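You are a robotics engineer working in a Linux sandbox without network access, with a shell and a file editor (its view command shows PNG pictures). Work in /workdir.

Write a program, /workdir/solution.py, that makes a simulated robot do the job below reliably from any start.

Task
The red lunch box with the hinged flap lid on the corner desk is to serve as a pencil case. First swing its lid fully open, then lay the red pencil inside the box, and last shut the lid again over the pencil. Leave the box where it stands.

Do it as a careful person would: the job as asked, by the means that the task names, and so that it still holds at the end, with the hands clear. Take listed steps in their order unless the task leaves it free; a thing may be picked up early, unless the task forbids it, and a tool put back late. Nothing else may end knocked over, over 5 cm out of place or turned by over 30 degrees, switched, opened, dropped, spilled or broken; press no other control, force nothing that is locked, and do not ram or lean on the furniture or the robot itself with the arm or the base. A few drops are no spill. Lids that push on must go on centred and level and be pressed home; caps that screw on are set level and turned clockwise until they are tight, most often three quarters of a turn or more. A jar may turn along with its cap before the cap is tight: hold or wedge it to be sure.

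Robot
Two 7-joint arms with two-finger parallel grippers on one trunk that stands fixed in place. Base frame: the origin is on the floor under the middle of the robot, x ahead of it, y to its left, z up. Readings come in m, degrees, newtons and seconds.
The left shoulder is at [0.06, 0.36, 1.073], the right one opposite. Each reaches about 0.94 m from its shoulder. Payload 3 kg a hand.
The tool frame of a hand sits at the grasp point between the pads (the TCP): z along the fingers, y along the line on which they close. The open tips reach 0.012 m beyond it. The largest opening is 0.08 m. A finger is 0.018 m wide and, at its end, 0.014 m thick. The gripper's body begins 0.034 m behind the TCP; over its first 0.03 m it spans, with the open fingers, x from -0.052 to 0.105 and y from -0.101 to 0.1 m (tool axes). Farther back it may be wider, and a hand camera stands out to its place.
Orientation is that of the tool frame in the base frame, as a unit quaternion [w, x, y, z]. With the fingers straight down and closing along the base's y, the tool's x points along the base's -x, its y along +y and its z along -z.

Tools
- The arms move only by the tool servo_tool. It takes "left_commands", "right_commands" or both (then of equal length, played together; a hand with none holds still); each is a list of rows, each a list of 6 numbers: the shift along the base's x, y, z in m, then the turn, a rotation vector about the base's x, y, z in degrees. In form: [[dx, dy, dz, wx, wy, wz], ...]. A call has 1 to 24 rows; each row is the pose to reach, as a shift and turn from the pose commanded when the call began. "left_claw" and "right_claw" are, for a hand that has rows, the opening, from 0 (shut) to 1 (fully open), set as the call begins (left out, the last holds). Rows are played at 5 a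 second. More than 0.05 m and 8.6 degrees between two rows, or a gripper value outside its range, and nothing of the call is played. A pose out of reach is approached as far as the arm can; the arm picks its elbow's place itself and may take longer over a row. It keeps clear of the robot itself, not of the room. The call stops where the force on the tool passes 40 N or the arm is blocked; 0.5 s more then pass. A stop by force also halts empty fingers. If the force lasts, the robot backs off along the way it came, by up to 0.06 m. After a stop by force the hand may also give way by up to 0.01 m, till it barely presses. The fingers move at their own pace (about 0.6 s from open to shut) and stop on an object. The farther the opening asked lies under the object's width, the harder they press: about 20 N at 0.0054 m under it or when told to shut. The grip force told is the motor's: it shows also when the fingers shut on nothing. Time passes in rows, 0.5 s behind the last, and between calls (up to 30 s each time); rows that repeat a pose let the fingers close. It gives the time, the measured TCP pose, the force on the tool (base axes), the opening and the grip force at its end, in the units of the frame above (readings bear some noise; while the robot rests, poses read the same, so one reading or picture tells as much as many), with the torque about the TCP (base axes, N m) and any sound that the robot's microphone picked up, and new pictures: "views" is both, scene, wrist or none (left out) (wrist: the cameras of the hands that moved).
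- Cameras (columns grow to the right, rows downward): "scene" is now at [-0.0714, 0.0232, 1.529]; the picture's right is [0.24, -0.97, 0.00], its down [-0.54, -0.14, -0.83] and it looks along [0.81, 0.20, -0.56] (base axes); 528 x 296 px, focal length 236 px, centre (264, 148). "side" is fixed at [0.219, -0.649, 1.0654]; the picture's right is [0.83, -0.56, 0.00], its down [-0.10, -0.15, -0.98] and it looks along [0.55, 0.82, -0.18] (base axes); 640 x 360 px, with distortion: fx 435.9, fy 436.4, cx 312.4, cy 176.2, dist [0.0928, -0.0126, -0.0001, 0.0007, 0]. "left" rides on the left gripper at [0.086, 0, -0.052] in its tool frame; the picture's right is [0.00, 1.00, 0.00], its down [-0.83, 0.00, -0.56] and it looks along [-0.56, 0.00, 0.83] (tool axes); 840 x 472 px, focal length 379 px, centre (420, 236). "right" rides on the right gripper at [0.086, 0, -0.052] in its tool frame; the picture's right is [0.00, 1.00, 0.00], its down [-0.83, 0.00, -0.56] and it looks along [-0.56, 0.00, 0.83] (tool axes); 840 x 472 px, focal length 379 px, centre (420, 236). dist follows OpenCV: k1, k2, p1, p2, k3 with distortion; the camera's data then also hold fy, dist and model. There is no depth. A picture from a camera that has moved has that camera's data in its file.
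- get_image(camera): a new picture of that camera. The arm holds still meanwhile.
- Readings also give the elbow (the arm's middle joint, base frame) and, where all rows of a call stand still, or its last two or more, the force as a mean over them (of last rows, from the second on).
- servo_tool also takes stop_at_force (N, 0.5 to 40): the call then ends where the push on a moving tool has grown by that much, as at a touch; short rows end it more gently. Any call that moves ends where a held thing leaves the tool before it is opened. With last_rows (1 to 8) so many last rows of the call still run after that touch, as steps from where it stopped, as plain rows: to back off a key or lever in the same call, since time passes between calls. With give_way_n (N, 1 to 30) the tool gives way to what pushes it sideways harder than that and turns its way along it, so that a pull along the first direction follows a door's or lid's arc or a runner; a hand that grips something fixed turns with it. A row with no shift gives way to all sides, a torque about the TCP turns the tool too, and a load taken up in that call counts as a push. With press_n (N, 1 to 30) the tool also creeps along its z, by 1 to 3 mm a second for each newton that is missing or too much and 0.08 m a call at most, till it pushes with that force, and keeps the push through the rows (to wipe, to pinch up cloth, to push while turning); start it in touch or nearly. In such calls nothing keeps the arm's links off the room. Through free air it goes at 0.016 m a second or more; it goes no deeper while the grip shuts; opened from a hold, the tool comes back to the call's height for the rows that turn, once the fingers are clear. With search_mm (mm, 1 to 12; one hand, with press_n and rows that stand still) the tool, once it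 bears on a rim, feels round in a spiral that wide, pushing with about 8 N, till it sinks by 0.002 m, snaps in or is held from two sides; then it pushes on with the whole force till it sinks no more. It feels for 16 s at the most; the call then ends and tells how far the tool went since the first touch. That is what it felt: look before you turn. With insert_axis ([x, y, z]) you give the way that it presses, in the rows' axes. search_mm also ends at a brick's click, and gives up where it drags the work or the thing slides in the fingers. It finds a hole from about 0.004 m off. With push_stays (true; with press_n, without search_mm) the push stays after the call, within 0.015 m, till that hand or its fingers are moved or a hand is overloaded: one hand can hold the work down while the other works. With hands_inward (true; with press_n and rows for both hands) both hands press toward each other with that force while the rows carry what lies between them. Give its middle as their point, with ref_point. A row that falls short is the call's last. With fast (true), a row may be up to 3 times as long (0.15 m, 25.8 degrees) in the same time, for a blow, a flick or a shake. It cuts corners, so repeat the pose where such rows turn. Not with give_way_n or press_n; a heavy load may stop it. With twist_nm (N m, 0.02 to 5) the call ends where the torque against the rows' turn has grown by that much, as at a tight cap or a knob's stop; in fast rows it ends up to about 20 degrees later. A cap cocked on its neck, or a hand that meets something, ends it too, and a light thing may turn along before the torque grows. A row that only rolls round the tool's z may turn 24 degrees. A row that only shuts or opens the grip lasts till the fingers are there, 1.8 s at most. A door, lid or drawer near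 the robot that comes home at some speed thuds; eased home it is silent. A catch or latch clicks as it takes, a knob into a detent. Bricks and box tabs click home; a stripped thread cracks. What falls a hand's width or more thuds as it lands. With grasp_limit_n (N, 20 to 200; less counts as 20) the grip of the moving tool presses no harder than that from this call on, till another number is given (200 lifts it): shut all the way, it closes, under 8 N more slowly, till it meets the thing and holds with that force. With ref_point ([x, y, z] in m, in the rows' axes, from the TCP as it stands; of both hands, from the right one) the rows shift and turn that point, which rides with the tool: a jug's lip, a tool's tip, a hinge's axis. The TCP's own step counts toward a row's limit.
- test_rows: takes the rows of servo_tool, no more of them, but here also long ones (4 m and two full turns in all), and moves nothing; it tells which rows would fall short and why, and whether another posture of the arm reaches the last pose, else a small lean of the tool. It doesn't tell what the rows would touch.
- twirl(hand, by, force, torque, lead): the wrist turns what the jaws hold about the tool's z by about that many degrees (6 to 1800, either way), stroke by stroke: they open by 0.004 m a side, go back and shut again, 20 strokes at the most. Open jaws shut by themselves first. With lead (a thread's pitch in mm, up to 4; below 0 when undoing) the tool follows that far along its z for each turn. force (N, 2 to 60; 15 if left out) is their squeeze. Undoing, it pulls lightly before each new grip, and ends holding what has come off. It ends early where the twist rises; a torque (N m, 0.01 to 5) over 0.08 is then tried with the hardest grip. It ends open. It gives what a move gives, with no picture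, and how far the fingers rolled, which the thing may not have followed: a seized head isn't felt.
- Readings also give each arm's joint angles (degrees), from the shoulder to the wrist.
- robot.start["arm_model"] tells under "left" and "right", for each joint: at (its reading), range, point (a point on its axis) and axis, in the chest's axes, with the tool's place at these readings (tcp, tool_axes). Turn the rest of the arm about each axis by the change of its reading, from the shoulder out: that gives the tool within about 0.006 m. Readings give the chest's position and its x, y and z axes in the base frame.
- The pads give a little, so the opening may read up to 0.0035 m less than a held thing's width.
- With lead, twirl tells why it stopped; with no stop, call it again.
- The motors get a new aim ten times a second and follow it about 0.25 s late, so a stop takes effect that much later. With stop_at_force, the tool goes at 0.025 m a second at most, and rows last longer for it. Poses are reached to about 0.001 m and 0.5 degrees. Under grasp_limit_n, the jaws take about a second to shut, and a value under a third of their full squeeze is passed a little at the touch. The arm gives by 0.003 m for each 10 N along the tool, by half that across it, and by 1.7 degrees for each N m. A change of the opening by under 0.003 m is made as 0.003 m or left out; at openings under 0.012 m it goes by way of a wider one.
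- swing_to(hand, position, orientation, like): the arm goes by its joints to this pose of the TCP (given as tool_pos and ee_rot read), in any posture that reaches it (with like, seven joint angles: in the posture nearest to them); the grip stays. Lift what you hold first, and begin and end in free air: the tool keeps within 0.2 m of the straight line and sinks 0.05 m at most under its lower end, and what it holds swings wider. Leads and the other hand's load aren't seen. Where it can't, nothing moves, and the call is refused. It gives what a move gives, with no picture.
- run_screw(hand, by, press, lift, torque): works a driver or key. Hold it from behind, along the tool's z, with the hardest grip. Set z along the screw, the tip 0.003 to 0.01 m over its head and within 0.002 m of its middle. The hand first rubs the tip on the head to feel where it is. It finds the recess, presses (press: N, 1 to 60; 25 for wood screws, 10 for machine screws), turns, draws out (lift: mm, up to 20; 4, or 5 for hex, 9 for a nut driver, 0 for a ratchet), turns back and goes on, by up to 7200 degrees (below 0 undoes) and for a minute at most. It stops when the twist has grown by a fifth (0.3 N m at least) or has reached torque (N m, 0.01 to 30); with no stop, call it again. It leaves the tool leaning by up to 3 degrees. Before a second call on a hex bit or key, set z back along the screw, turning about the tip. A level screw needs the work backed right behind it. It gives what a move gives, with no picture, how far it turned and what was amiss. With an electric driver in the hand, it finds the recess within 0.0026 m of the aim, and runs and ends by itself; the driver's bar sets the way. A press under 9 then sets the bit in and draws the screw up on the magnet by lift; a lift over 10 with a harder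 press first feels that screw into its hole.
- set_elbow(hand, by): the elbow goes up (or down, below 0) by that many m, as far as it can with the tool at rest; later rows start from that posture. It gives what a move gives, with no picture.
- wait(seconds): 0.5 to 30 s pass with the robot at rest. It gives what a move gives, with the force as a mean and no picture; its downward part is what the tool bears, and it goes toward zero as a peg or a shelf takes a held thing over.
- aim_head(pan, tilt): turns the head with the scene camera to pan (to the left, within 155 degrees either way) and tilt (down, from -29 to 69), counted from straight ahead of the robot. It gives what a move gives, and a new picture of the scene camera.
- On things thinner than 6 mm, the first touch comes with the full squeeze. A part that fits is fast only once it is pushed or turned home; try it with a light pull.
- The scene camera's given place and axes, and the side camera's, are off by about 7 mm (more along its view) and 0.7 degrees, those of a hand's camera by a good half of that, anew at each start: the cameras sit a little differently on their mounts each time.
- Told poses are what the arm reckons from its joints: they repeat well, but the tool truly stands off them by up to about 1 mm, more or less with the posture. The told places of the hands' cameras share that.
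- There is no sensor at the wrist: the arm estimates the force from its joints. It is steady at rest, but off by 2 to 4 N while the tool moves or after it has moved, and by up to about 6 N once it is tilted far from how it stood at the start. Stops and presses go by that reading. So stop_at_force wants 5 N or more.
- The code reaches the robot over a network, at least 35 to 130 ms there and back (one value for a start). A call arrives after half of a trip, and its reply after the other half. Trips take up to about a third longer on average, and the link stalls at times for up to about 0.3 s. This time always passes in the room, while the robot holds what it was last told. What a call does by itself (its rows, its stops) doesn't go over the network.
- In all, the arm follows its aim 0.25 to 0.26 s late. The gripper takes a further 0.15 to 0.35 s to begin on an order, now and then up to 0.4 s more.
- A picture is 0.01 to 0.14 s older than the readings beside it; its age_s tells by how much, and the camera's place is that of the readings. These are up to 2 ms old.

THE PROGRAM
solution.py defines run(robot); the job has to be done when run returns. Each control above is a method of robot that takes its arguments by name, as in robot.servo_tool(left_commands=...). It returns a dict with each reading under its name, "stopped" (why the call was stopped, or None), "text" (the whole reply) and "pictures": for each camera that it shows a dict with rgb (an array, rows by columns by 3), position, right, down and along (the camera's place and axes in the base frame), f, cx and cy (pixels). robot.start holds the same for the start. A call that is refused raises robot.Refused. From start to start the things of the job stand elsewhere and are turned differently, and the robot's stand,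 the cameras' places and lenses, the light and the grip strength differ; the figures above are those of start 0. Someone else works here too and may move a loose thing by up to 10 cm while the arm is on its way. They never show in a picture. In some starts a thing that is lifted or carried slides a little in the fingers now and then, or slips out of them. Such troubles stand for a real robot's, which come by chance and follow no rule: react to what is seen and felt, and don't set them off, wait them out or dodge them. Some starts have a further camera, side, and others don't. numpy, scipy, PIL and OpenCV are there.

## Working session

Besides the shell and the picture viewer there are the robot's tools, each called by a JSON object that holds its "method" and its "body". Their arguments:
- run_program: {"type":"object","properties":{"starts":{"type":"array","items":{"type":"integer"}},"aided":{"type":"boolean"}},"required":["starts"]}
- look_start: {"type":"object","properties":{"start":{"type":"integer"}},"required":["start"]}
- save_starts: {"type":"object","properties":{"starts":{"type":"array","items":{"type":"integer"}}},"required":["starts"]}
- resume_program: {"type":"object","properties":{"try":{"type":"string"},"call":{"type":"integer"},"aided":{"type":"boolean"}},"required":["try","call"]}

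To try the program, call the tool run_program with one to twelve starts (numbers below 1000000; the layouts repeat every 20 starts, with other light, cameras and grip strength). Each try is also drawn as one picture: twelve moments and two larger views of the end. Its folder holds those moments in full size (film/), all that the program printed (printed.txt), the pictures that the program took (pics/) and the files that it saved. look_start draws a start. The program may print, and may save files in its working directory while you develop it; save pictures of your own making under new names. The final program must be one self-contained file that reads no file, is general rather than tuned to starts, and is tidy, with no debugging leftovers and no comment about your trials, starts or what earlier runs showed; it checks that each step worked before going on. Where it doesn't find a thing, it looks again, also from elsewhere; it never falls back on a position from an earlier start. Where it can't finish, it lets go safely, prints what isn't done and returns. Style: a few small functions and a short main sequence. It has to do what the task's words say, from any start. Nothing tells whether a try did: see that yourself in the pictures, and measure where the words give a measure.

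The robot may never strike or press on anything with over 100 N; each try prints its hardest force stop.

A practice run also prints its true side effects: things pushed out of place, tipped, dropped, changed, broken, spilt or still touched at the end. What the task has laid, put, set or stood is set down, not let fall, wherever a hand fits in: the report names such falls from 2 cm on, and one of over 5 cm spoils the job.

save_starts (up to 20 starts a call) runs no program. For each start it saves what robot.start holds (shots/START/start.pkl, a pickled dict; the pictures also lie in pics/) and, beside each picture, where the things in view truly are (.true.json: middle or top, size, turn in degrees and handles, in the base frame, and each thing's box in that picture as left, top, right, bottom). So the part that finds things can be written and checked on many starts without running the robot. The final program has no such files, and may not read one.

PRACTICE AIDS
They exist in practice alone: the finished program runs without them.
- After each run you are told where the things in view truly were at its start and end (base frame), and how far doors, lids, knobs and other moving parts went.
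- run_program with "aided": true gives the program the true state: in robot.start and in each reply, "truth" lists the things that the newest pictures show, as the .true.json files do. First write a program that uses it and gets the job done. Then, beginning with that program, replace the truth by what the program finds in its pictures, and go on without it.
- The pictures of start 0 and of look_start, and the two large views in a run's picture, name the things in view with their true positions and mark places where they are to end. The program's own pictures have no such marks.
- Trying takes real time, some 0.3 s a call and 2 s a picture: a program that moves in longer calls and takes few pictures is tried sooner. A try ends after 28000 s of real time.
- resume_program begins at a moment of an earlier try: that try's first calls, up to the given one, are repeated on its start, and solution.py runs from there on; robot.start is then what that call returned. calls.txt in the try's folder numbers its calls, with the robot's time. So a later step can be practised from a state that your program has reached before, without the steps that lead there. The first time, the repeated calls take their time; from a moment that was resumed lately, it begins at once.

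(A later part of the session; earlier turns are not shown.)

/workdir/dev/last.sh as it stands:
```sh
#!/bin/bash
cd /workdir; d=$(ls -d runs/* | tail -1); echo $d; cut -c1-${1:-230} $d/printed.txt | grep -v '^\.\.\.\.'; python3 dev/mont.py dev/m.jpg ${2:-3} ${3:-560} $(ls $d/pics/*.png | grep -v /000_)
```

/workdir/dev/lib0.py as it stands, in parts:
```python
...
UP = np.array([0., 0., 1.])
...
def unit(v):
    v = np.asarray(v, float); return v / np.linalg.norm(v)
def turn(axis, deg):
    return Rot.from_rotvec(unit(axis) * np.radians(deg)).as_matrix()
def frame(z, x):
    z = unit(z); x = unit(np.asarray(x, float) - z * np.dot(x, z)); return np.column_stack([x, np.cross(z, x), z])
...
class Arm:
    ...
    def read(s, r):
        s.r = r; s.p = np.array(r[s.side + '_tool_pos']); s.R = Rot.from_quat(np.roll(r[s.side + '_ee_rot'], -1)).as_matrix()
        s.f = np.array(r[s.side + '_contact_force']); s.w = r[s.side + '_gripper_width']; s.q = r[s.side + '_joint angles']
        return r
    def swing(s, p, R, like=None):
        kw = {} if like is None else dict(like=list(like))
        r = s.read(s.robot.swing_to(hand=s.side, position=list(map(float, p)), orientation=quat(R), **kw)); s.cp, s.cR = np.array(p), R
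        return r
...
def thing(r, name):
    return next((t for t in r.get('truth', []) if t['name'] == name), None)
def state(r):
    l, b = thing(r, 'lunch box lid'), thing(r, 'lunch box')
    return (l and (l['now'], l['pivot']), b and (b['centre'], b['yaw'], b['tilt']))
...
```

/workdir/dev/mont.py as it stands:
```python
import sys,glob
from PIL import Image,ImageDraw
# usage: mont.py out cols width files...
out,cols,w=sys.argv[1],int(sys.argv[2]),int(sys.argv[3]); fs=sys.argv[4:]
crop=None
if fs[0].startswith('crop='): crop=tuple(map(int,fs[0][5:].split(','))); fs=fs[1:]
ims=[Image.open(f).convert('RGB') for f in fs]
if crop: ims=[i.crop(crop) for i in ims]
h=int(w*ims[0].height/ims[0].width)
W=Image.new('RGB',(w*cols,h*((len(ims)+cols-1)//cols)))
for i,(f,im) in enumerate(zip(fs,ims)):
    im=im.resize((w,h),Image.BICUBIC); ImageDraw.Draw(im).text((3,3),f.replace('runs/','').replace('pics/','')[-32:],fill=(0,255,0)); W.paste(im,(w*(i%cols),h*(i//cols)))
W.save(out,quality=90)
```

```bash
cd /workdir; for d in runs/00[5-9]*; do echo == $d; grep -m1 -n "rub(\|def run" $d/solution.py | tail -1; done; cat dev/e5.py; cut -c1-130 runs/006_start19/printed.txt | grep -v '^\.\.\.' | head -50; sed -n 10,32p dev/e7.py;  cut -c1-130 runs/008_start19/printed.txt | grep -v '^\.\.\.' | head -50
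```

```text
== runs/005_start19
57:def run(robot):
== runs/006_start19
57:def run(robot):
== runs/007_start19
57:def run(robot):
== runs/008_start19
57:def run(robot):
== runs/009_start19
57:def run(robot):
def run(robot):
    L, A = Arm(robot, 'left'), Arm(robot, 'right')
    X = np.array([1., 0, 0]); Y = np.array([0, 1., 0])
    def say(t): print(t, L.p, np.round((L.p - L.cp) * 1000, 1), L.f, 'R', L.r['right_contact_force'], state(L.r)[1])
    def rub(name, p, R, ds):
        L.go(p + UP * .04, R, claw=0); L.go(p + UP * .012, step=.01); say(name + ' free')
        L.go(p - UP * .02, step=.002, stop_at_force=8); say('touch')
        b = L.p - UP * .007; L.go(b, step=.003); say('load')
        for d in ds:
            L.go(b + Y * d, step=.002); say(' slide %s' % d)
        L.go(L.cp + UP * .04)
    L.go(L.p * [1, 1, 0] + [-.1, 0, .95], claw=0)
    rub('desk flat', np.array([.57, .30, .743]), frame(-UP, -X), (.005, .012, .02, 0))
    rub('desk pitch', np.array([.57, .30, .746]), turn(Y, -20) @ frame(-UP, -X), (.005, .012, .02, 0))
    rub('desk roll', np.array([.57, .30, .746]), turn(X, 15) @ frame(-UP, -X), (.005, .012, .02, 0))
    A.go([.698, -.26, .9], frame(-UP, -X), claw=0); A.go([.698, -.235, .775], step=.02); A.go([.698, -.222, .775], step=.003)
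    L.go([.6, .05, .92], frame(-UP, Y))
    rub('lid flat', np.array([.698, -.04, .815]), frame(-UP, Y), (-.005, -.012, -.02, -.028, -.015, -.005))
    rub('lid pitch', np.array([.698, -.04, .818]), turn(X, -20) @ frame(-UP, Y), (-.005, -.012, -.02, -.028, -.04, -.025, -.015))
    print('.' * 1200)
desk flat free [0.5702 0.2998 0.7548] [ 0.2 -0.2 -0.2] [ 0.4 -1.   1.6] R [-0.7, 0.7, -0.3] ([0.698, -0.105, 0.752], -91.0, 0)
   !! stopped in row 10 (left hand): the force on the tool changed by as muc []
touch [0.5699 0.2998 0.7425] [0. 0. 0.] [-0.3  0.1  1.2] R [-0.5, 1.0, -0.2] ([0.698, -0.105, 0.752], -91.0, 0)
load [0.5699 0.2997 0.7424] [ 0.  -0.1  6.9] [-6.7  1.  17.9] R [-0.4, 0.9, -0.3] ([0.698, -0.105, 0.752], -91.0, 0)
 slide 0.005 [0.5699 0.2998 0.7425] [ 0. -5.  7.] [ -5.6 -10.2  17. ] R [-0.3, 0.9, -0.2] ([0.698, -0.105, 0.752], -91.0, 0)
 slide 0.012 [0.5704 0.3046 0.7425] [ 0.5 -7.2  7. ] [ -4.5 -15.8  15.3] R [-0.5, 0.9, -0.2] ([0.698, -0.105, 0.752], -91.0, 0)
 slide 0.02 [0.5712 0.3125 0.7427] [ 1.3 -7.3  7.2] [ -1.6 -15.6  14.2] R [-0.5, 0.7, -0.3] ([0.698, -0.105, 0.752], -91.0, 0)
 slide 0 [0.5714 0.3068 0.7427] [1.5 7.  7.2] [-2.  16.  15.8] R [-0.5, 0.7, -0.2] ([0.698, -0.105, 0.752], -91.0, 0)
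desk pitch free [0.5702 0.3006 0.7577] [ 0.2  0.6 -0.3] [ 0.7 -0.8  2.2] R [-1.0, 0.7, -0.2] ([0.698, -0.105, 0.752], -91.0, 0)
   !! stopped in row 11 (left hand): the force on the tool changed by as muc []
touch [0.5697 0.3003 0.7451] [0. 0. 0.] [-0.1 -1.1  0.3] R [-0.8, 0.2, -0.3] ([0.698, -0.105, 0.752], -91.0, 0)
load [0.5697 0.3002 0.7451] [ 0.  -0.1  7. ] [-4.8 -0.1 16.5] R [-0.8, 0.2, -0.1] ([0.698, -0.105, 0.752], -91.0, 0)
 slide 0.005 [0.5697 0.3003 0.7451] [ 0. -5.  7.] [ -3.9 -10.3  15.7] R [-0.7, 0.2, -0.2] ([0.698, -0.105, 0.752], -91.0, 0)
 slide 0.012 [0.5703 0.3052 0.7448] [ 0.6 -7.1  6.7] [ -4.  -15.8  15.2] R [-0.7, 0.2, -0.3] ([0.698, -0.105, 0.752], -91.0, 0)
 slide 0.02 [0.5707 0.3124 0.745 ] [ 1.  -7.9  6.9] [ -2.8 -15.5  12.7] R [-0.7, 0.3, -0.3] ([0.698, -0.105, 0.752], -91.0, 0)
 slide 0 [0.5703 0.3049 0.7449] [0.6 4.6 6.8] [-3.4 12.1 16.6] R [-0.8, 0.1, -0.2] ([0.698, -0.105, 0.752], -91.0, 0)
desk roll free [0.5705 0.3001 0.7571] [ 0.5  0.1 -0.9] [ 0.6 -1.   0.1] R [-0.9, -0.3, -0.6] ([0.698, -0.105, 0.752], -91.0, 0)
   !! stopped in row 10 (left hand): the force on the tool changed by as muc []
touch [0.5701 0.3    0.7454] [0. 0. 0.] [-0.2  0.4  1.6] R [-0.7, -0.3, -0.9] ([0.698, -0.105, 0.752], -91.0, 0)
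load [0.5702 0.3    0.7452] [0.1 0.  6.8] [-5.5  2.4 18.6] R [-0.5, -0.2, -0.9] ([0.698, -0.105, 0.752], -91.0, 0)
 slide 0.005 [0.5702 0.3001 0.7452] [ 0.1 -4.9  6.8] [-5.9 -6.8 16.6] R [-0.6, -0.2, -0.8] ([0.698, -0.105, 0.752], -91.0, 0)
 slide 0.012 [0.5713 0.3043 0.7454] [ 1.2 -7.7  7. ] [ -4.7 -14.9  13.3] R [-0.6, -0.2, -1.1] ([0.698, -0.105, 0.752], -91.0, 0)
 slide 0.02 [0.5717 0.312  0.7453] [ 1.6 -8.   6.9] [ -2.7 -16.6  12.1] R [-0.5, -0.3, -0.9] ([0.698, -0.105, 0.752], -91.0, 0)
 slide 0 [0.5719 0.3086 0.7454] [1.8 8.6 7. ] [-0.2 18.7 18.3] R [-0.6, -0.3, -0.9] ([0.698, -0.105, 0.752], -91.0, 0)
lid flat free [ 0.6983 -0.0405  0.8274] [ 0.3 -0.5  0.4] [ 1.2 -0.9  0. ] R [-1.0, -1.9, 0.6] ([0.698, -0.098, 0.752], -91.0, 0)
   !! stopped in row 8 (left hand): the force on the tool passed its limit a []
touch [ 0.699  -0.0404  0.8173] [0. 0. 0.] [ 1.8 -1.   1.7] R [-0.8, -1.1, 0.3] ([0.698, -0.098, 0.752], -92.0, 0)
   !! stopped in row 3 (left hand): the force on the tool passed its limit a []
load [ 0.6995 -0.0405  0.8171] [0. 0. 0.] [ 1.6 -0.4  1.7] R [-0.6, -1.2, 0.0] ([0.698, -0.098, 0.752], -92.0, 0)
   !! stopped in row 4 (left hand): the force on the tool passed its limit a []
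 slide -0.005 [ 0.7009 -0.0429  0.8173] [0. 0. 0.] [ 0.1 -0.5  1.8] R [-0.8, -1.1, -0.1] ([0.7, -0.098, 0.752], -93.0, 0)
   !! stopped in row 5 (left hand): the force on the tool passed its limit a []
 slide -0.012 [ 0.7008 -0.0483  0.8174] [0. 0. 0.] [0.4 0.2 1.4] R [-0.7, -0.2, -0.1] ([0.7, -0.098, 0.752], -93.0, 0)
 slide -0.02 [ 0.7024 -0.057   0.8174] [3.4 3.4 7.1] [-1.6  9.  13.7] R [0.0, -5.8, -0.9] ([0.702, -0.101, 0.752], -93.0, 0)
 slide -0.028 [ 0.7023 -0.0644  0.8172] [3.3 4.  6.9] [-0.1 11.1 12.9] R [1.4, -9.3, -0.5] ([0.702, -0.103, 0.752], -93.0, 0)
 slide -0.015 [ 0.7004 -0.0579  0.8176] [ 1.4 -2.5  7.3] [ 0.4 -4.4 11.6] R [0.5, -0.7, -0.5] ([0.7, -0.094, 0.752], -93.0, 0)
 slide -0.005 [ 0.7006 -0.0475  0.8172] [ 1.6 -2.1  6.9] [-0.5 -5.  11.1] R [0.6, -0.7, -0.2] ([0.7, -0.083, 0.752], -93.0, 0)
lid pitch free [ 0.6986 -0.0403  0.8297] [ 0.6 -0.3 -0.3] [ 1.4 -0.8  1.7] R [1.1, -0.7, -0.6] ([0.7, -0.083, 0.752], -93.0, 0)
   !! stopped in row 10 (left hand): the force on the tool passed its limit  []
touch [ 0.6999 -0.0409  0.8197] [0. 0. 0.] [ 1.  -0.3  1. ] R [0.7, -1.1, -0.5] ([0.701, -0.083, 0.752], -93.0, 0)
load [ 0.7012 -0.041   0.8197] [ 1.3 -0.1  7. ] [-0.8  1.3 13.2] R [0.8, -1.0, -0.5] ([0.703, -0.084, 0.752], -93.0, 0)
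 slide -0.005 [ 0.7022 -0.0447  0.8196] [2.3 1.2 6.9] [ 1.   3.3 13.6] R [0.8, -1.1, -0.7] ([0.704, -0.087, 0.752], -93.0, 0)
   !! stopped in row 2 (left hand): the force on the tool passed its limit a []
 slide -0.012 [ 0.7031 -0.0453  0.8197] [0. 0. 0.] [ 0.4 -0.4  2.5] R [0.5, -1.1, -0.4] ([0.704, -0.088, 0.752], -93.0, 0)
 slide -0.02 [ 0.7018 -0.0582  0.8195] [1.9 2.7 6.8] [ 0.9  7.6 13.4] R [0.7, -5.3, -0.9] ([0.703, -0.101, 0.752], -93.0, 0)
   !! stopped in row 5 (left hand): the force on the tool passed its limit a []
 slide -0.028 [ 0.7019 -0.0649  0.8196] [0. 0. 0.] [1.  0.4 2.8] R [-0.2, 0.1, -0.4] ([0.703, -0.101, 0.752], -93.0, 0)
 slide -0.04 [ 0.7029 -0.0778  0.8198] [3.  3.1 7.1] [ 0.9  7.5 12.7] R [0.8, -6.6, -0.1] ([0.705, -0.105, 0.752], -93.0, 0)
 slide -0.025 [ 0.7011 -0.0679  0.8196] [ 1.2 -2.   6.9] [ 0.5 -5.4 11.4] R [-0.2, -0.3, -0.2] ([0.703, -0.095, 0.752], -92.0, 0)
 slide -0.015 [ 0.7013 -0.0578  0.8197] [ 1.4 -1.9  7. ] [ 1.7 -5.2 11.6] R [-0.1, -0.1, -0.2] ([0.703, -0.085, 0.752], -93.0, 0)
    c = piv + n * .071
    R0 = frame(-UP - n * 0 - a * .5, -a)
    s = c + a * .122; s[2] = .765
    A.go(s + a * .03 + UP * .15, R0, claw=1); A.go(s + a * .02, step=.02); say('stop', A.go(s, step=.004))
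    L.go(L.p * [1, 1, 0] + [-.1, 0, .98], claw=0)
    def rub(name, R, q, u, claw, first=False):
        L.go(L.cp + UP * .03, claw=claw)
        if first: L.swing(q - u * .07 + UP * .1, R)
        L.go(q - u * .04 + UP * .03, R); say(name, L.go(q - u * .02, step=.02))
        L.go(q + u * .03, step=.002, stop_at_force=8); b = L.p + u * .007
        say(' load', L.go(b, step=.002, views='wrist'))
        say(' down', L.go(b - UP * .007, step=.002))
        say(' up', L.go(b + UP * .001, step=.002))
        w = np.cross(UP, u)
        say(' side', L.go(b + w * .01, step=.002))
        say(' back', L.go(b - w * .005, step=.002))
        L.go(b - u * .04)
    q = c - a * .118; q[2] = .764
    def tilted(u, deg): return frame(u * np.sin(np.radians(deg)) - UP * np.cos(np.radians(deg)), UP)
    rub('closed60', tilted(a, 60), q, a, 0, True)
    rub('closed45', tilted(a, 45), q + UP * .002, a, 0)
    rub('closed60 yaw', tilted(turn(UP, 20) @ a, 60), q, a, 0)
    rub('closed60 lid', tilted(a, 60), q + UP * .022, a, 0)
stop L [0.6471 0.1553 1.1164] [0. 0. 0.] [ 0.3 -0.3 -0.1] 0.0801 R [ 0.1 -0.4 -1. ] ([0.698, -0.105, 0.752], -91.0, 0)
closed60 L [0.7021 0.0331 0.7642] [0.2 0.2 0.2] [1.8 0.8 1.2] 0.0 R [ 0.   0.6 -1.1] ([0.698, -0.105, 0.752], -91.0, 0)
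   !! stopped in row 19 (left hand): the force on the tool changed by as muc []
 load L [0.7018 0.0009 0.7633] [-0.3  3.4 -0.6] [1.8 7.3 0.4] 0.0 R [-0.6 -5.7 -1.9] ([0.698, -0.118, 0.752], -92.0, 0)
 down L [ 0.7019 -0.      0.7572] [-0.2  2.5  0.3] [1.  5.7 1.4] 0.0 R [-0.6 -5.3 -1.9] ([0.698, -0.118, 0.752], -92.0, 0)
 up L [7.021e-01 7.000e-04 7.645e-01] [-0.   3.2 -0.4] [ 0.9  5.8 -1.7] 0.0 R [-0.5 -6.1 -2. ] ([0.698, -0.118, 0.752], -92.0, 0)
 side L [7.121e-01 4.000e-04 7.645e-01] [-0.   3.2  0.6] [0.1 6.6 0.8] 0.0 R [-0.6 -5.9 -2. ] ([0.698, -0.118, 0.752], -92.0, 0)
 back L [6.976e-01 7.000e-04 7.636e-01] [ 0.5  3.1 -0.3] [2.  7.7 0.1] 0.0 R [-0.5 -6.3 -2. ] ([0.698, -0.118, 0.752], -92.0, 0)
closed45 L [0.7009 0.0335 0.7662] [-1.   0.6  0.2] [ 0.4 -0.6  1.2] 0.0 R [ 1.   0.7 -1.5] ([0.697, -0.114, 0.752], -92.0, 0)
   !! stopped in row 20 (left hand): the force on the tool changed by as muc []
 load L [ 0.7004 -0.0029  0.7656] [-0.   3.7 -0.2] [-0.1  7.5 -0.1] 0.0 R [-0.7 -5.4 -1.5] ([0.697, -0.122, 0.752], -92.0, 0)
 down L [ 0.7004 -0.0048  0.7603] [-0.   1.8  1.5] [0.7 4.7 2.7] 0.0 R [-0.6 -3.6 -1.2] ([0.692, -0.124, 0.752], -98.0, 0)
 up L [ 0.7005 -0.0049  0.7669] [0.1 1.7 0.1] [ 1.8  3.5 -2.3] 0.0 R [-0.7 -3.4 -1.5] ([0.692, -0.123, 0.755], -98.0, 2)
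 side L [ 0.7091 -0.0054  0.7653] [-1.3  1.5 -0.5] [ 1.   1.8 -1.2] 0.0 R [-0.6 -2.4 -1.3] ([0.696, -0.124, 0.754], -101.0, 2)
 back L [ 0.6955 -0.004   0.7654] [ 0.1  2.5 -0.4] [ 2.7  2.3 -0.1] 0.0 R [-0.5 -4.  -1.5] ([0.689, -0.123, 0.752], -97.0, 0)
closed60 yaw L [0.7004 0.0321 0.7645] [-1.5 -0.8  0.5] [ 1.  -1.9  1.5] 0.0 R [ 1.   2.2 -0.7] ([0.689, -0.121, 0.752], -98.0, 0)
   !! stopped in row 21 (left hand): the force on the tool changed by as muc []
 load L [ 0.7013 -0.0052  0.7644] [0.7 3.5 0.1] [2.6 4.7 0.2] 0.0 R [ 0.  -3.5 -1.7] ([0.686, -0.127, 0.752], -100.0, 0)
 down L [ 0.7017 -0.006   0.7606] [1.1 2.7 3.3] [2.3 3.6 4.9] 0.0 R [-0.4 -4.3 -1.6] ([0.686, -0.128, 0.752], -101.0, 0)
 up L [ 0.7007 -0.0059  0.7647] [ 0.1  2.8 -0.6] [ 2.4  3.6 -2.1] 0.0 R [-0.2 -4.1 -1.8] ([0.686, -0.127, 0.753], -100.0, 1)
 side L [ 0.7105 -0.0069  0.7641] [-0.1  2.1 -0.2] [ 1.2  3.  -0.2] 0.0 R [-0.2 -2.7 -1.4] ([0.691, -0.128, 0.753], -103.0, 1)
 back L [ 0.6958 -0.0055  0.7643] [0.2 3.1 0. ] [3.1 4.5 0.4] 0.0 R [-0.3 -4.2 -1.7] ([0.683, -0.127, 0.753], -99.0, 1)
closed60 lid L [0.701  0.0323 0.7866] [-0.9 -0.6  0.6] [ 0.6 -0.6  1.4] 0.0 R [ 0.4  1.6 -1.1] ([0.683, -0.123, 0.752], -99.0, 0)
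   !! stopped in row 24 (left hand): the force on the tool changed by as muc []
 load L [ 0.7007 -0.0131  0.7867] [0.1 3.3 0.6] [3.  6.2 2.5] 0.0 R [ 0.3 -4.4 -0.8] ([0.683, -0.13, 0.752], -99.0, 0)
 down L [ 0.7011 -0.0128  0.78  ] [0.5 3.6 0.9] [3.3 5.9 3.5] 0.0 R [ 0.4 -5.7 -1. ] ([0.683, -0.131, 0.752], -99.0, 0)
 up L [ 0.7006 -0.0136  0.7874] [-0.   2.8  0.3] [3.5 5.  0.2] 0.0 R [ 0.5 -5.2 -0.9] ([0.683, -0.13, 0.752], -99.0, 0)
 side L [ 0.7105 -0.0147  0.787 ] [-0.1  2.   0.9] [1.3 3.8 1.7] 0.0 R [ 0.4 -4.2 -0.7] ([0.684, -0.13, 0.752], -102.0, 0)
 back L [ 0.6956 -0.0131  0.787 ] [-0.   3.2  0.9] [3.9 4.6 2.2] 0.0 R [ 0.2 -5.7 -0.8] ([0.683, -0.131, 0.752], -99.0, 0)
```

```bash
cd /workdir; cat > dev/e27.py <<'EOF'
np.set_printoptions(suppress=True, linewidth=200)
import builtins
def run(robot):
    global print
    print = lambda *a, **k: None
    L, A = Arm(robot, 'left'), Arm(robot, 'right')
    lid = thing(robot.start, 'lunch box lid')
    piv = np.array(lid['pivot']); h = np.array(lid['handles'][0]); n = unit((h - piv) * [1, 1, 0]); a = -np.cross(UP, n)
    def zt(deg): return -a * np.sin(np.radians(deg)) - UP * np.cos(np.radians(deg))
    Rs = frame(a * .5 - UP * .866, UP)
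    def stop(off): return piv + n * .075 - a * (.105 + off) - Rs @ [.009, 0, .012] + UP * .008
    A.go(stop(.03) + UP * .12, Rs, claw=0.6); A.go(stop(.02), step=.02); A.go(stop(-.002), step=.004)
    L.go(L.p * [1, 1, 0] + [-.1, 0, .98], claw=0)
    first = True; out = []
    trials = [(deg, yaw, claw, z0, H) for deg, yaw, claw in ((30, 25, 0), (45, 25, 0), (45, -25, 0), (60, 25, 0), (45, 45, 0), (20, 45, 0)) for z0, H in ((.780, 3), (.780, 7))] + [(45, 25, 0, .766, 10), (45, 25, 0, .766, 16), (20, 45, 0, .766, 10)]
    for deg, yaw, claw, z0, H in trials:
        Rq = turn(UP, yaw) @ frame(zt(deg), UP)
        e = min((np.array([x, y, .012]) for x in (.009, -.009) for y in (.0125, -.0125)), key=lambda v: a @ Rq @ v)
        q = piv + n * .085 + a * .112; q[2] = z0
        def go(**kw): return L.go(q - Rq @ e, Rq, **kw)
        if first: L.swing(q - Rq @ e + a * .03 + UP * .08, Rq); first = False
        go(step=.01); A.read(L.r); f0 = (L.f - A.f) @ a / 2
        q = q - a * .006
        for k in range(20):
            q = q - a * .0015; A.read(go(step=.003))
            if (L.f - A.f) @ a / 2 - f0 > H: break
        qa = (L.p + L.R @ e - piv) @ a
        q = q - UP * (.005 if z0 > .775 else 0); log = []
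        for k in range(14):
            q = q - UP * .002; r = go(step=.001); A.read(r)
            z = (L.p + L.R @ e)[2]
            if r['stopped']: log.append('STOP'); break
            log.append('%.0f/%.0f/%.1f' % (L.f[2], -A.f @ a, (z - .775) * 1000))
            if z < min(.769, z0 - .006): log.append('slip'); break
            if L.f[2] > 28: break
        out.append('%d y%d z%.3f H%.0f a %.1f %s  box %s' % (deg, yaw, z0, H, qa * 1000, ' '.join(log[-5:]), state(L.r)[1][1]))
        L.go(L.p + a * .004 + UP * .003, step=.003)
        q = piv + n * .085 + a * .115; q[2] = .783; go(step=.005)
        A.read(L.r); A.cp, A.cR = (A.p, A.R) if r['stopped'] else (A.cp, A.cR); A.go(stop(-.002), Rs, step=.004)
    builtins.print('\n'.join(out))
    builtins.print('.' * 1500)
EOF
cat dev/lib0.py dev/e27.py > solution.py
```

```text
(no output)
```

{"method": "run_program", "body": {"starts": [19], "aided": true}}

```text
start 19: the program ran to its end; ended at 254 s after 222 calls; force stops 5, the hardest at 40 N; side effects: none; picture: runs/029_start19/film.png
truly, at the start (base frame, m): lunch box lid middle [0.695, -0.105, 0.797], turned to -0.0 degrees (shut 0.0, open 105.0); pencil middle [0.551, 0.116, 0.734], turned -130.0 degrees; fleece wrap middle [0.77, -0.461, 0.79], its own corners [[1.067, -0.541, 0.765], [0.585, -0.187, 0.658], [0.689, -0.447, 0.42], [0.968, -0.583, 0.594]], 17% lying open; mug cover middle [0.865, 0.179, 0.834], turned 0.0 degrees; lunch box middle [0.698, -0.105, 0.752], turned -91.0 degrees; circuit sketch middle [0.607, 0.164, 0.73], its own corners [[0.499, 0.182, 0.73], [0.581, 0.058, 0.73], [0.714, 0.146, 0.73], [0.633, 0.27, 0.73]], 100% lying open; timing sketch middle [0.662, -0.068, 0.73], its own corners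 [[0.641, -0.221, 0.73], [0.791, -0.152, 0.73], [0.682, 0.084, 0.73], [0.532, 0.015, 0.731]], 100% lying open; mug middle [0.847, 0.182, 0.773], turned 170.0 degrees; memory card box middle [0.719, 0.331, 0.741], turned 20.0 degrees; silver first monitor middle [0.975, 0.389, 1.245], turned to 0.0 degrees (shut 0.0, open 25.0); test wire middle [0.834, 0.184, 0.731]; coaster middle [0.719, 0.331, 0.732], turned 0.0 degrees; pen middle [0.871, -0.2, 0.734], turned 0.0 degrees
truly, at the end (base frame, m): lunch box lid middle [0.732, -0.102, 0.797], turned to -0.0 degrees (shut 0.0, open 105.0); pencil middle [0.551, 0.116, 0.734], turned -130.0 degrees; timing sketch middle [0.664, -0.07, 0.73], its own corners [[0.641, -0.222, 0.73], [0.792, -0.156, 0.73], [0.688, 0.082, 0.73], [0.537, 0.016, 0.731]], 100% lying open; lunch box middle [0.735, -0.101, 0.752], turned -83.0 degrees; circuit sketch middle [0.607, 0.164, 0.73], its own corners [[0.499, 0.182, 0.73], [0.581, 0.058, 0.73], [0.714, 0.146, 0.73], [0.633, 0.27, 0.73]], 100% lying open; pen middle [0.871, -0.2, 0.734], turned 0.0 degrees; test wire middle [0.834, 0.184, 0.731]; mug middle [0.847, 0.182, 0.773], turned 170.0 degrees; mug cover middle [0.865, 0.179, 0.834], turned 0.0 degrees; fleece wrap middle [0.77, -0.462, 0.79], its own corners [[1.067, -0.541, 0.765], [0.585, -0.187, 0.658], [0.691, -0.448, 0.42], [0.968, -0.583, 0.594]], 17% lying open; memory card box middle [0.719, 0.331, 0.741], turned 20.0 degrees; coaster middle [0.719, 0.331, 0.732], turned 0.0 degrees; office chair seat middle [0.915, -0.376, 0.556], turned to -0.0 degrees (shut 0.0, open 360.0)
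truly, parts that move: lunch box lid turns from 0 (shut) to 105 (open) degrees: -0 at the start, -0 to -0 on the way, -0 at the end; silver first monitor turns from 0 (shut) to 25 (open) degrees: 0 at the start, 0 to 0 on the way, 0 at the end; office chair seat turns from 0 (shut) to 360 (open) degrees: -0 at the start, -0 to -0 on the way, -0 at the end
30 y25 z0.780 H3 a 103.2 6/4/1.8 4/5/-1.5 4/5/-3.9 3/5/-6.6 slip  box -91.0
30 y25 z0.780 H7 a 100.1 STOP  box -91.0
45 y25 z0.780 H3 a 102.8 STOP  box -91.0
45 y25 z0.780 H7 a 100.1 14/7/1.6 15/7/1.3 15/7/-1.9 8/6/-9.6 slip  box -91.0
45 y-25 z0.780 H3 a 103.1 7/3/1.3 6/3/-1.1 8/3/-1.9 2/3/-7.8 slip  box -91.0
45 y-25 z0.780 H7 a 99.9 STOP  box -92.0
60 y25 z0.780 H3 a 103.2 9/2/1.4 7/2/-1.2 10/3/-1.5 4/3/-8.5 slip  box -92.0
60 y25 z0.780 H7 a 99.6 STOP  box -92.0
45 y45 z0.780 H3 a 103.9 7/3/1.4 7/3/-1.3 9/3/-1.9 2/4/-7.8 slip  box -92.0
45 y45 z0.780 H7 a 100.6 12/8/3.6 11/8/2.1 STOP  box -84.0
20 y45 z0.780 H3 a 100.8 7/2/2.2 7/2/0.5 5/2/-4.1 3/2/-7.1 slip  box -84.0
20 y45 z0.780 H7 a 95.9 13/6/1.6 7/6/-3.5 7/6/-5.1 5/7/-7.9 slip  box -82.0
45 y25 z0.766 H10 a 93.4 9/9/-10.1 9/9/-12.2 9/9/-13.9 8/8/-16.8 slip  box -82.0
45 y25 z0.766 H16 a 87.8 -1/15/-12.3 -1/14/-14.3 -0/14/-16.3 slip  box -82.0
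20 y45 z0.766 H10 a 94.3 8/9/-10.7 8/8/-12.9 9/10/-15.0 8/9/-16.0 slip  box -82.0
............................................................................................................................................................................................................................................................................................................................................................................................................................................................................................................................................................................................................................................................................................................................................................................................................................................................................................................................................................................................................................................................................................................................................................................................................................................................................................................................................................................................................................................................................................................................................................
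```

```bash
cd /workdir; dev/last.sh 2>/dev/null | grep -v '!!' | head -24
```

```text
runs/029_start19
30 y25 z0.780 H3 a 103.2 6/4/1.8 4/5/-1.5 4/5/-3.9 3/5/-6.6 slip  box -91.0
30 y25 z0.780 H7 a 100.1 STOP  box -91.0
45 y25 z0.780 H3 a 102.8 STOP  box -91.0
45 y25 z0.780 H7 a 100.1 14/7/1.6 15/7/1.3 15/7/-1.9 8/6/-9.6 slip  box -91.0
45 y-25 z0.780 H3 a 103.1 7/3/1.3 6/3/-1.1 8/3/-1.9 2/3/-7.8 slip  box -91.0
45 y-25 z0.780 H7 a 99.9 STOP  box -92.0
60 y25 z0.780 H3 a 103.2 9/2/1.4 7/2/-1.2 10/3/-1.5 4/3/-8.5 slip  box -92.0
60 y25 z0.780 H7 a 99.6 STOP  box -92.0
45 y45 z0.780 H3 a 103.9 7/3/1.4 7/3/-1.3 9/3/-1.9 2/4/-7.8 slip  box -92.0
45 y45 z0.780 H7 a 100.6 12/8/3.6 11/8/2.1 STOP  box -84.0
20 y45 z0.780 H3 a 100.8 7/2/2.2 7/2/0.5 5/2/-4.1 3/2/-7.1 slip  box -84.0
20 y45 z0.780 H7 a 95.9 13/6/1.6 7/6/-3.5 7/6/-5.1 5/7/-7.9 slip  box -82.0
45 y25 z0.766 H10 a 93.4 9/9/-10.1 9/9/-12.2 9/9/-13.9 8/8/-16.8 slip  box -82.0
45 y25 z0.766 H16 a 87.8 -1/15/-12.3 -1/14/-14.3 -0/14/-16.3 slip  box -82.0
20 y45 z0.766 H10 a 94.3 8/9/-10.7 8/8/-12.9 9/10/-15.0 8/9/-16.0 slip  box -82.0
```

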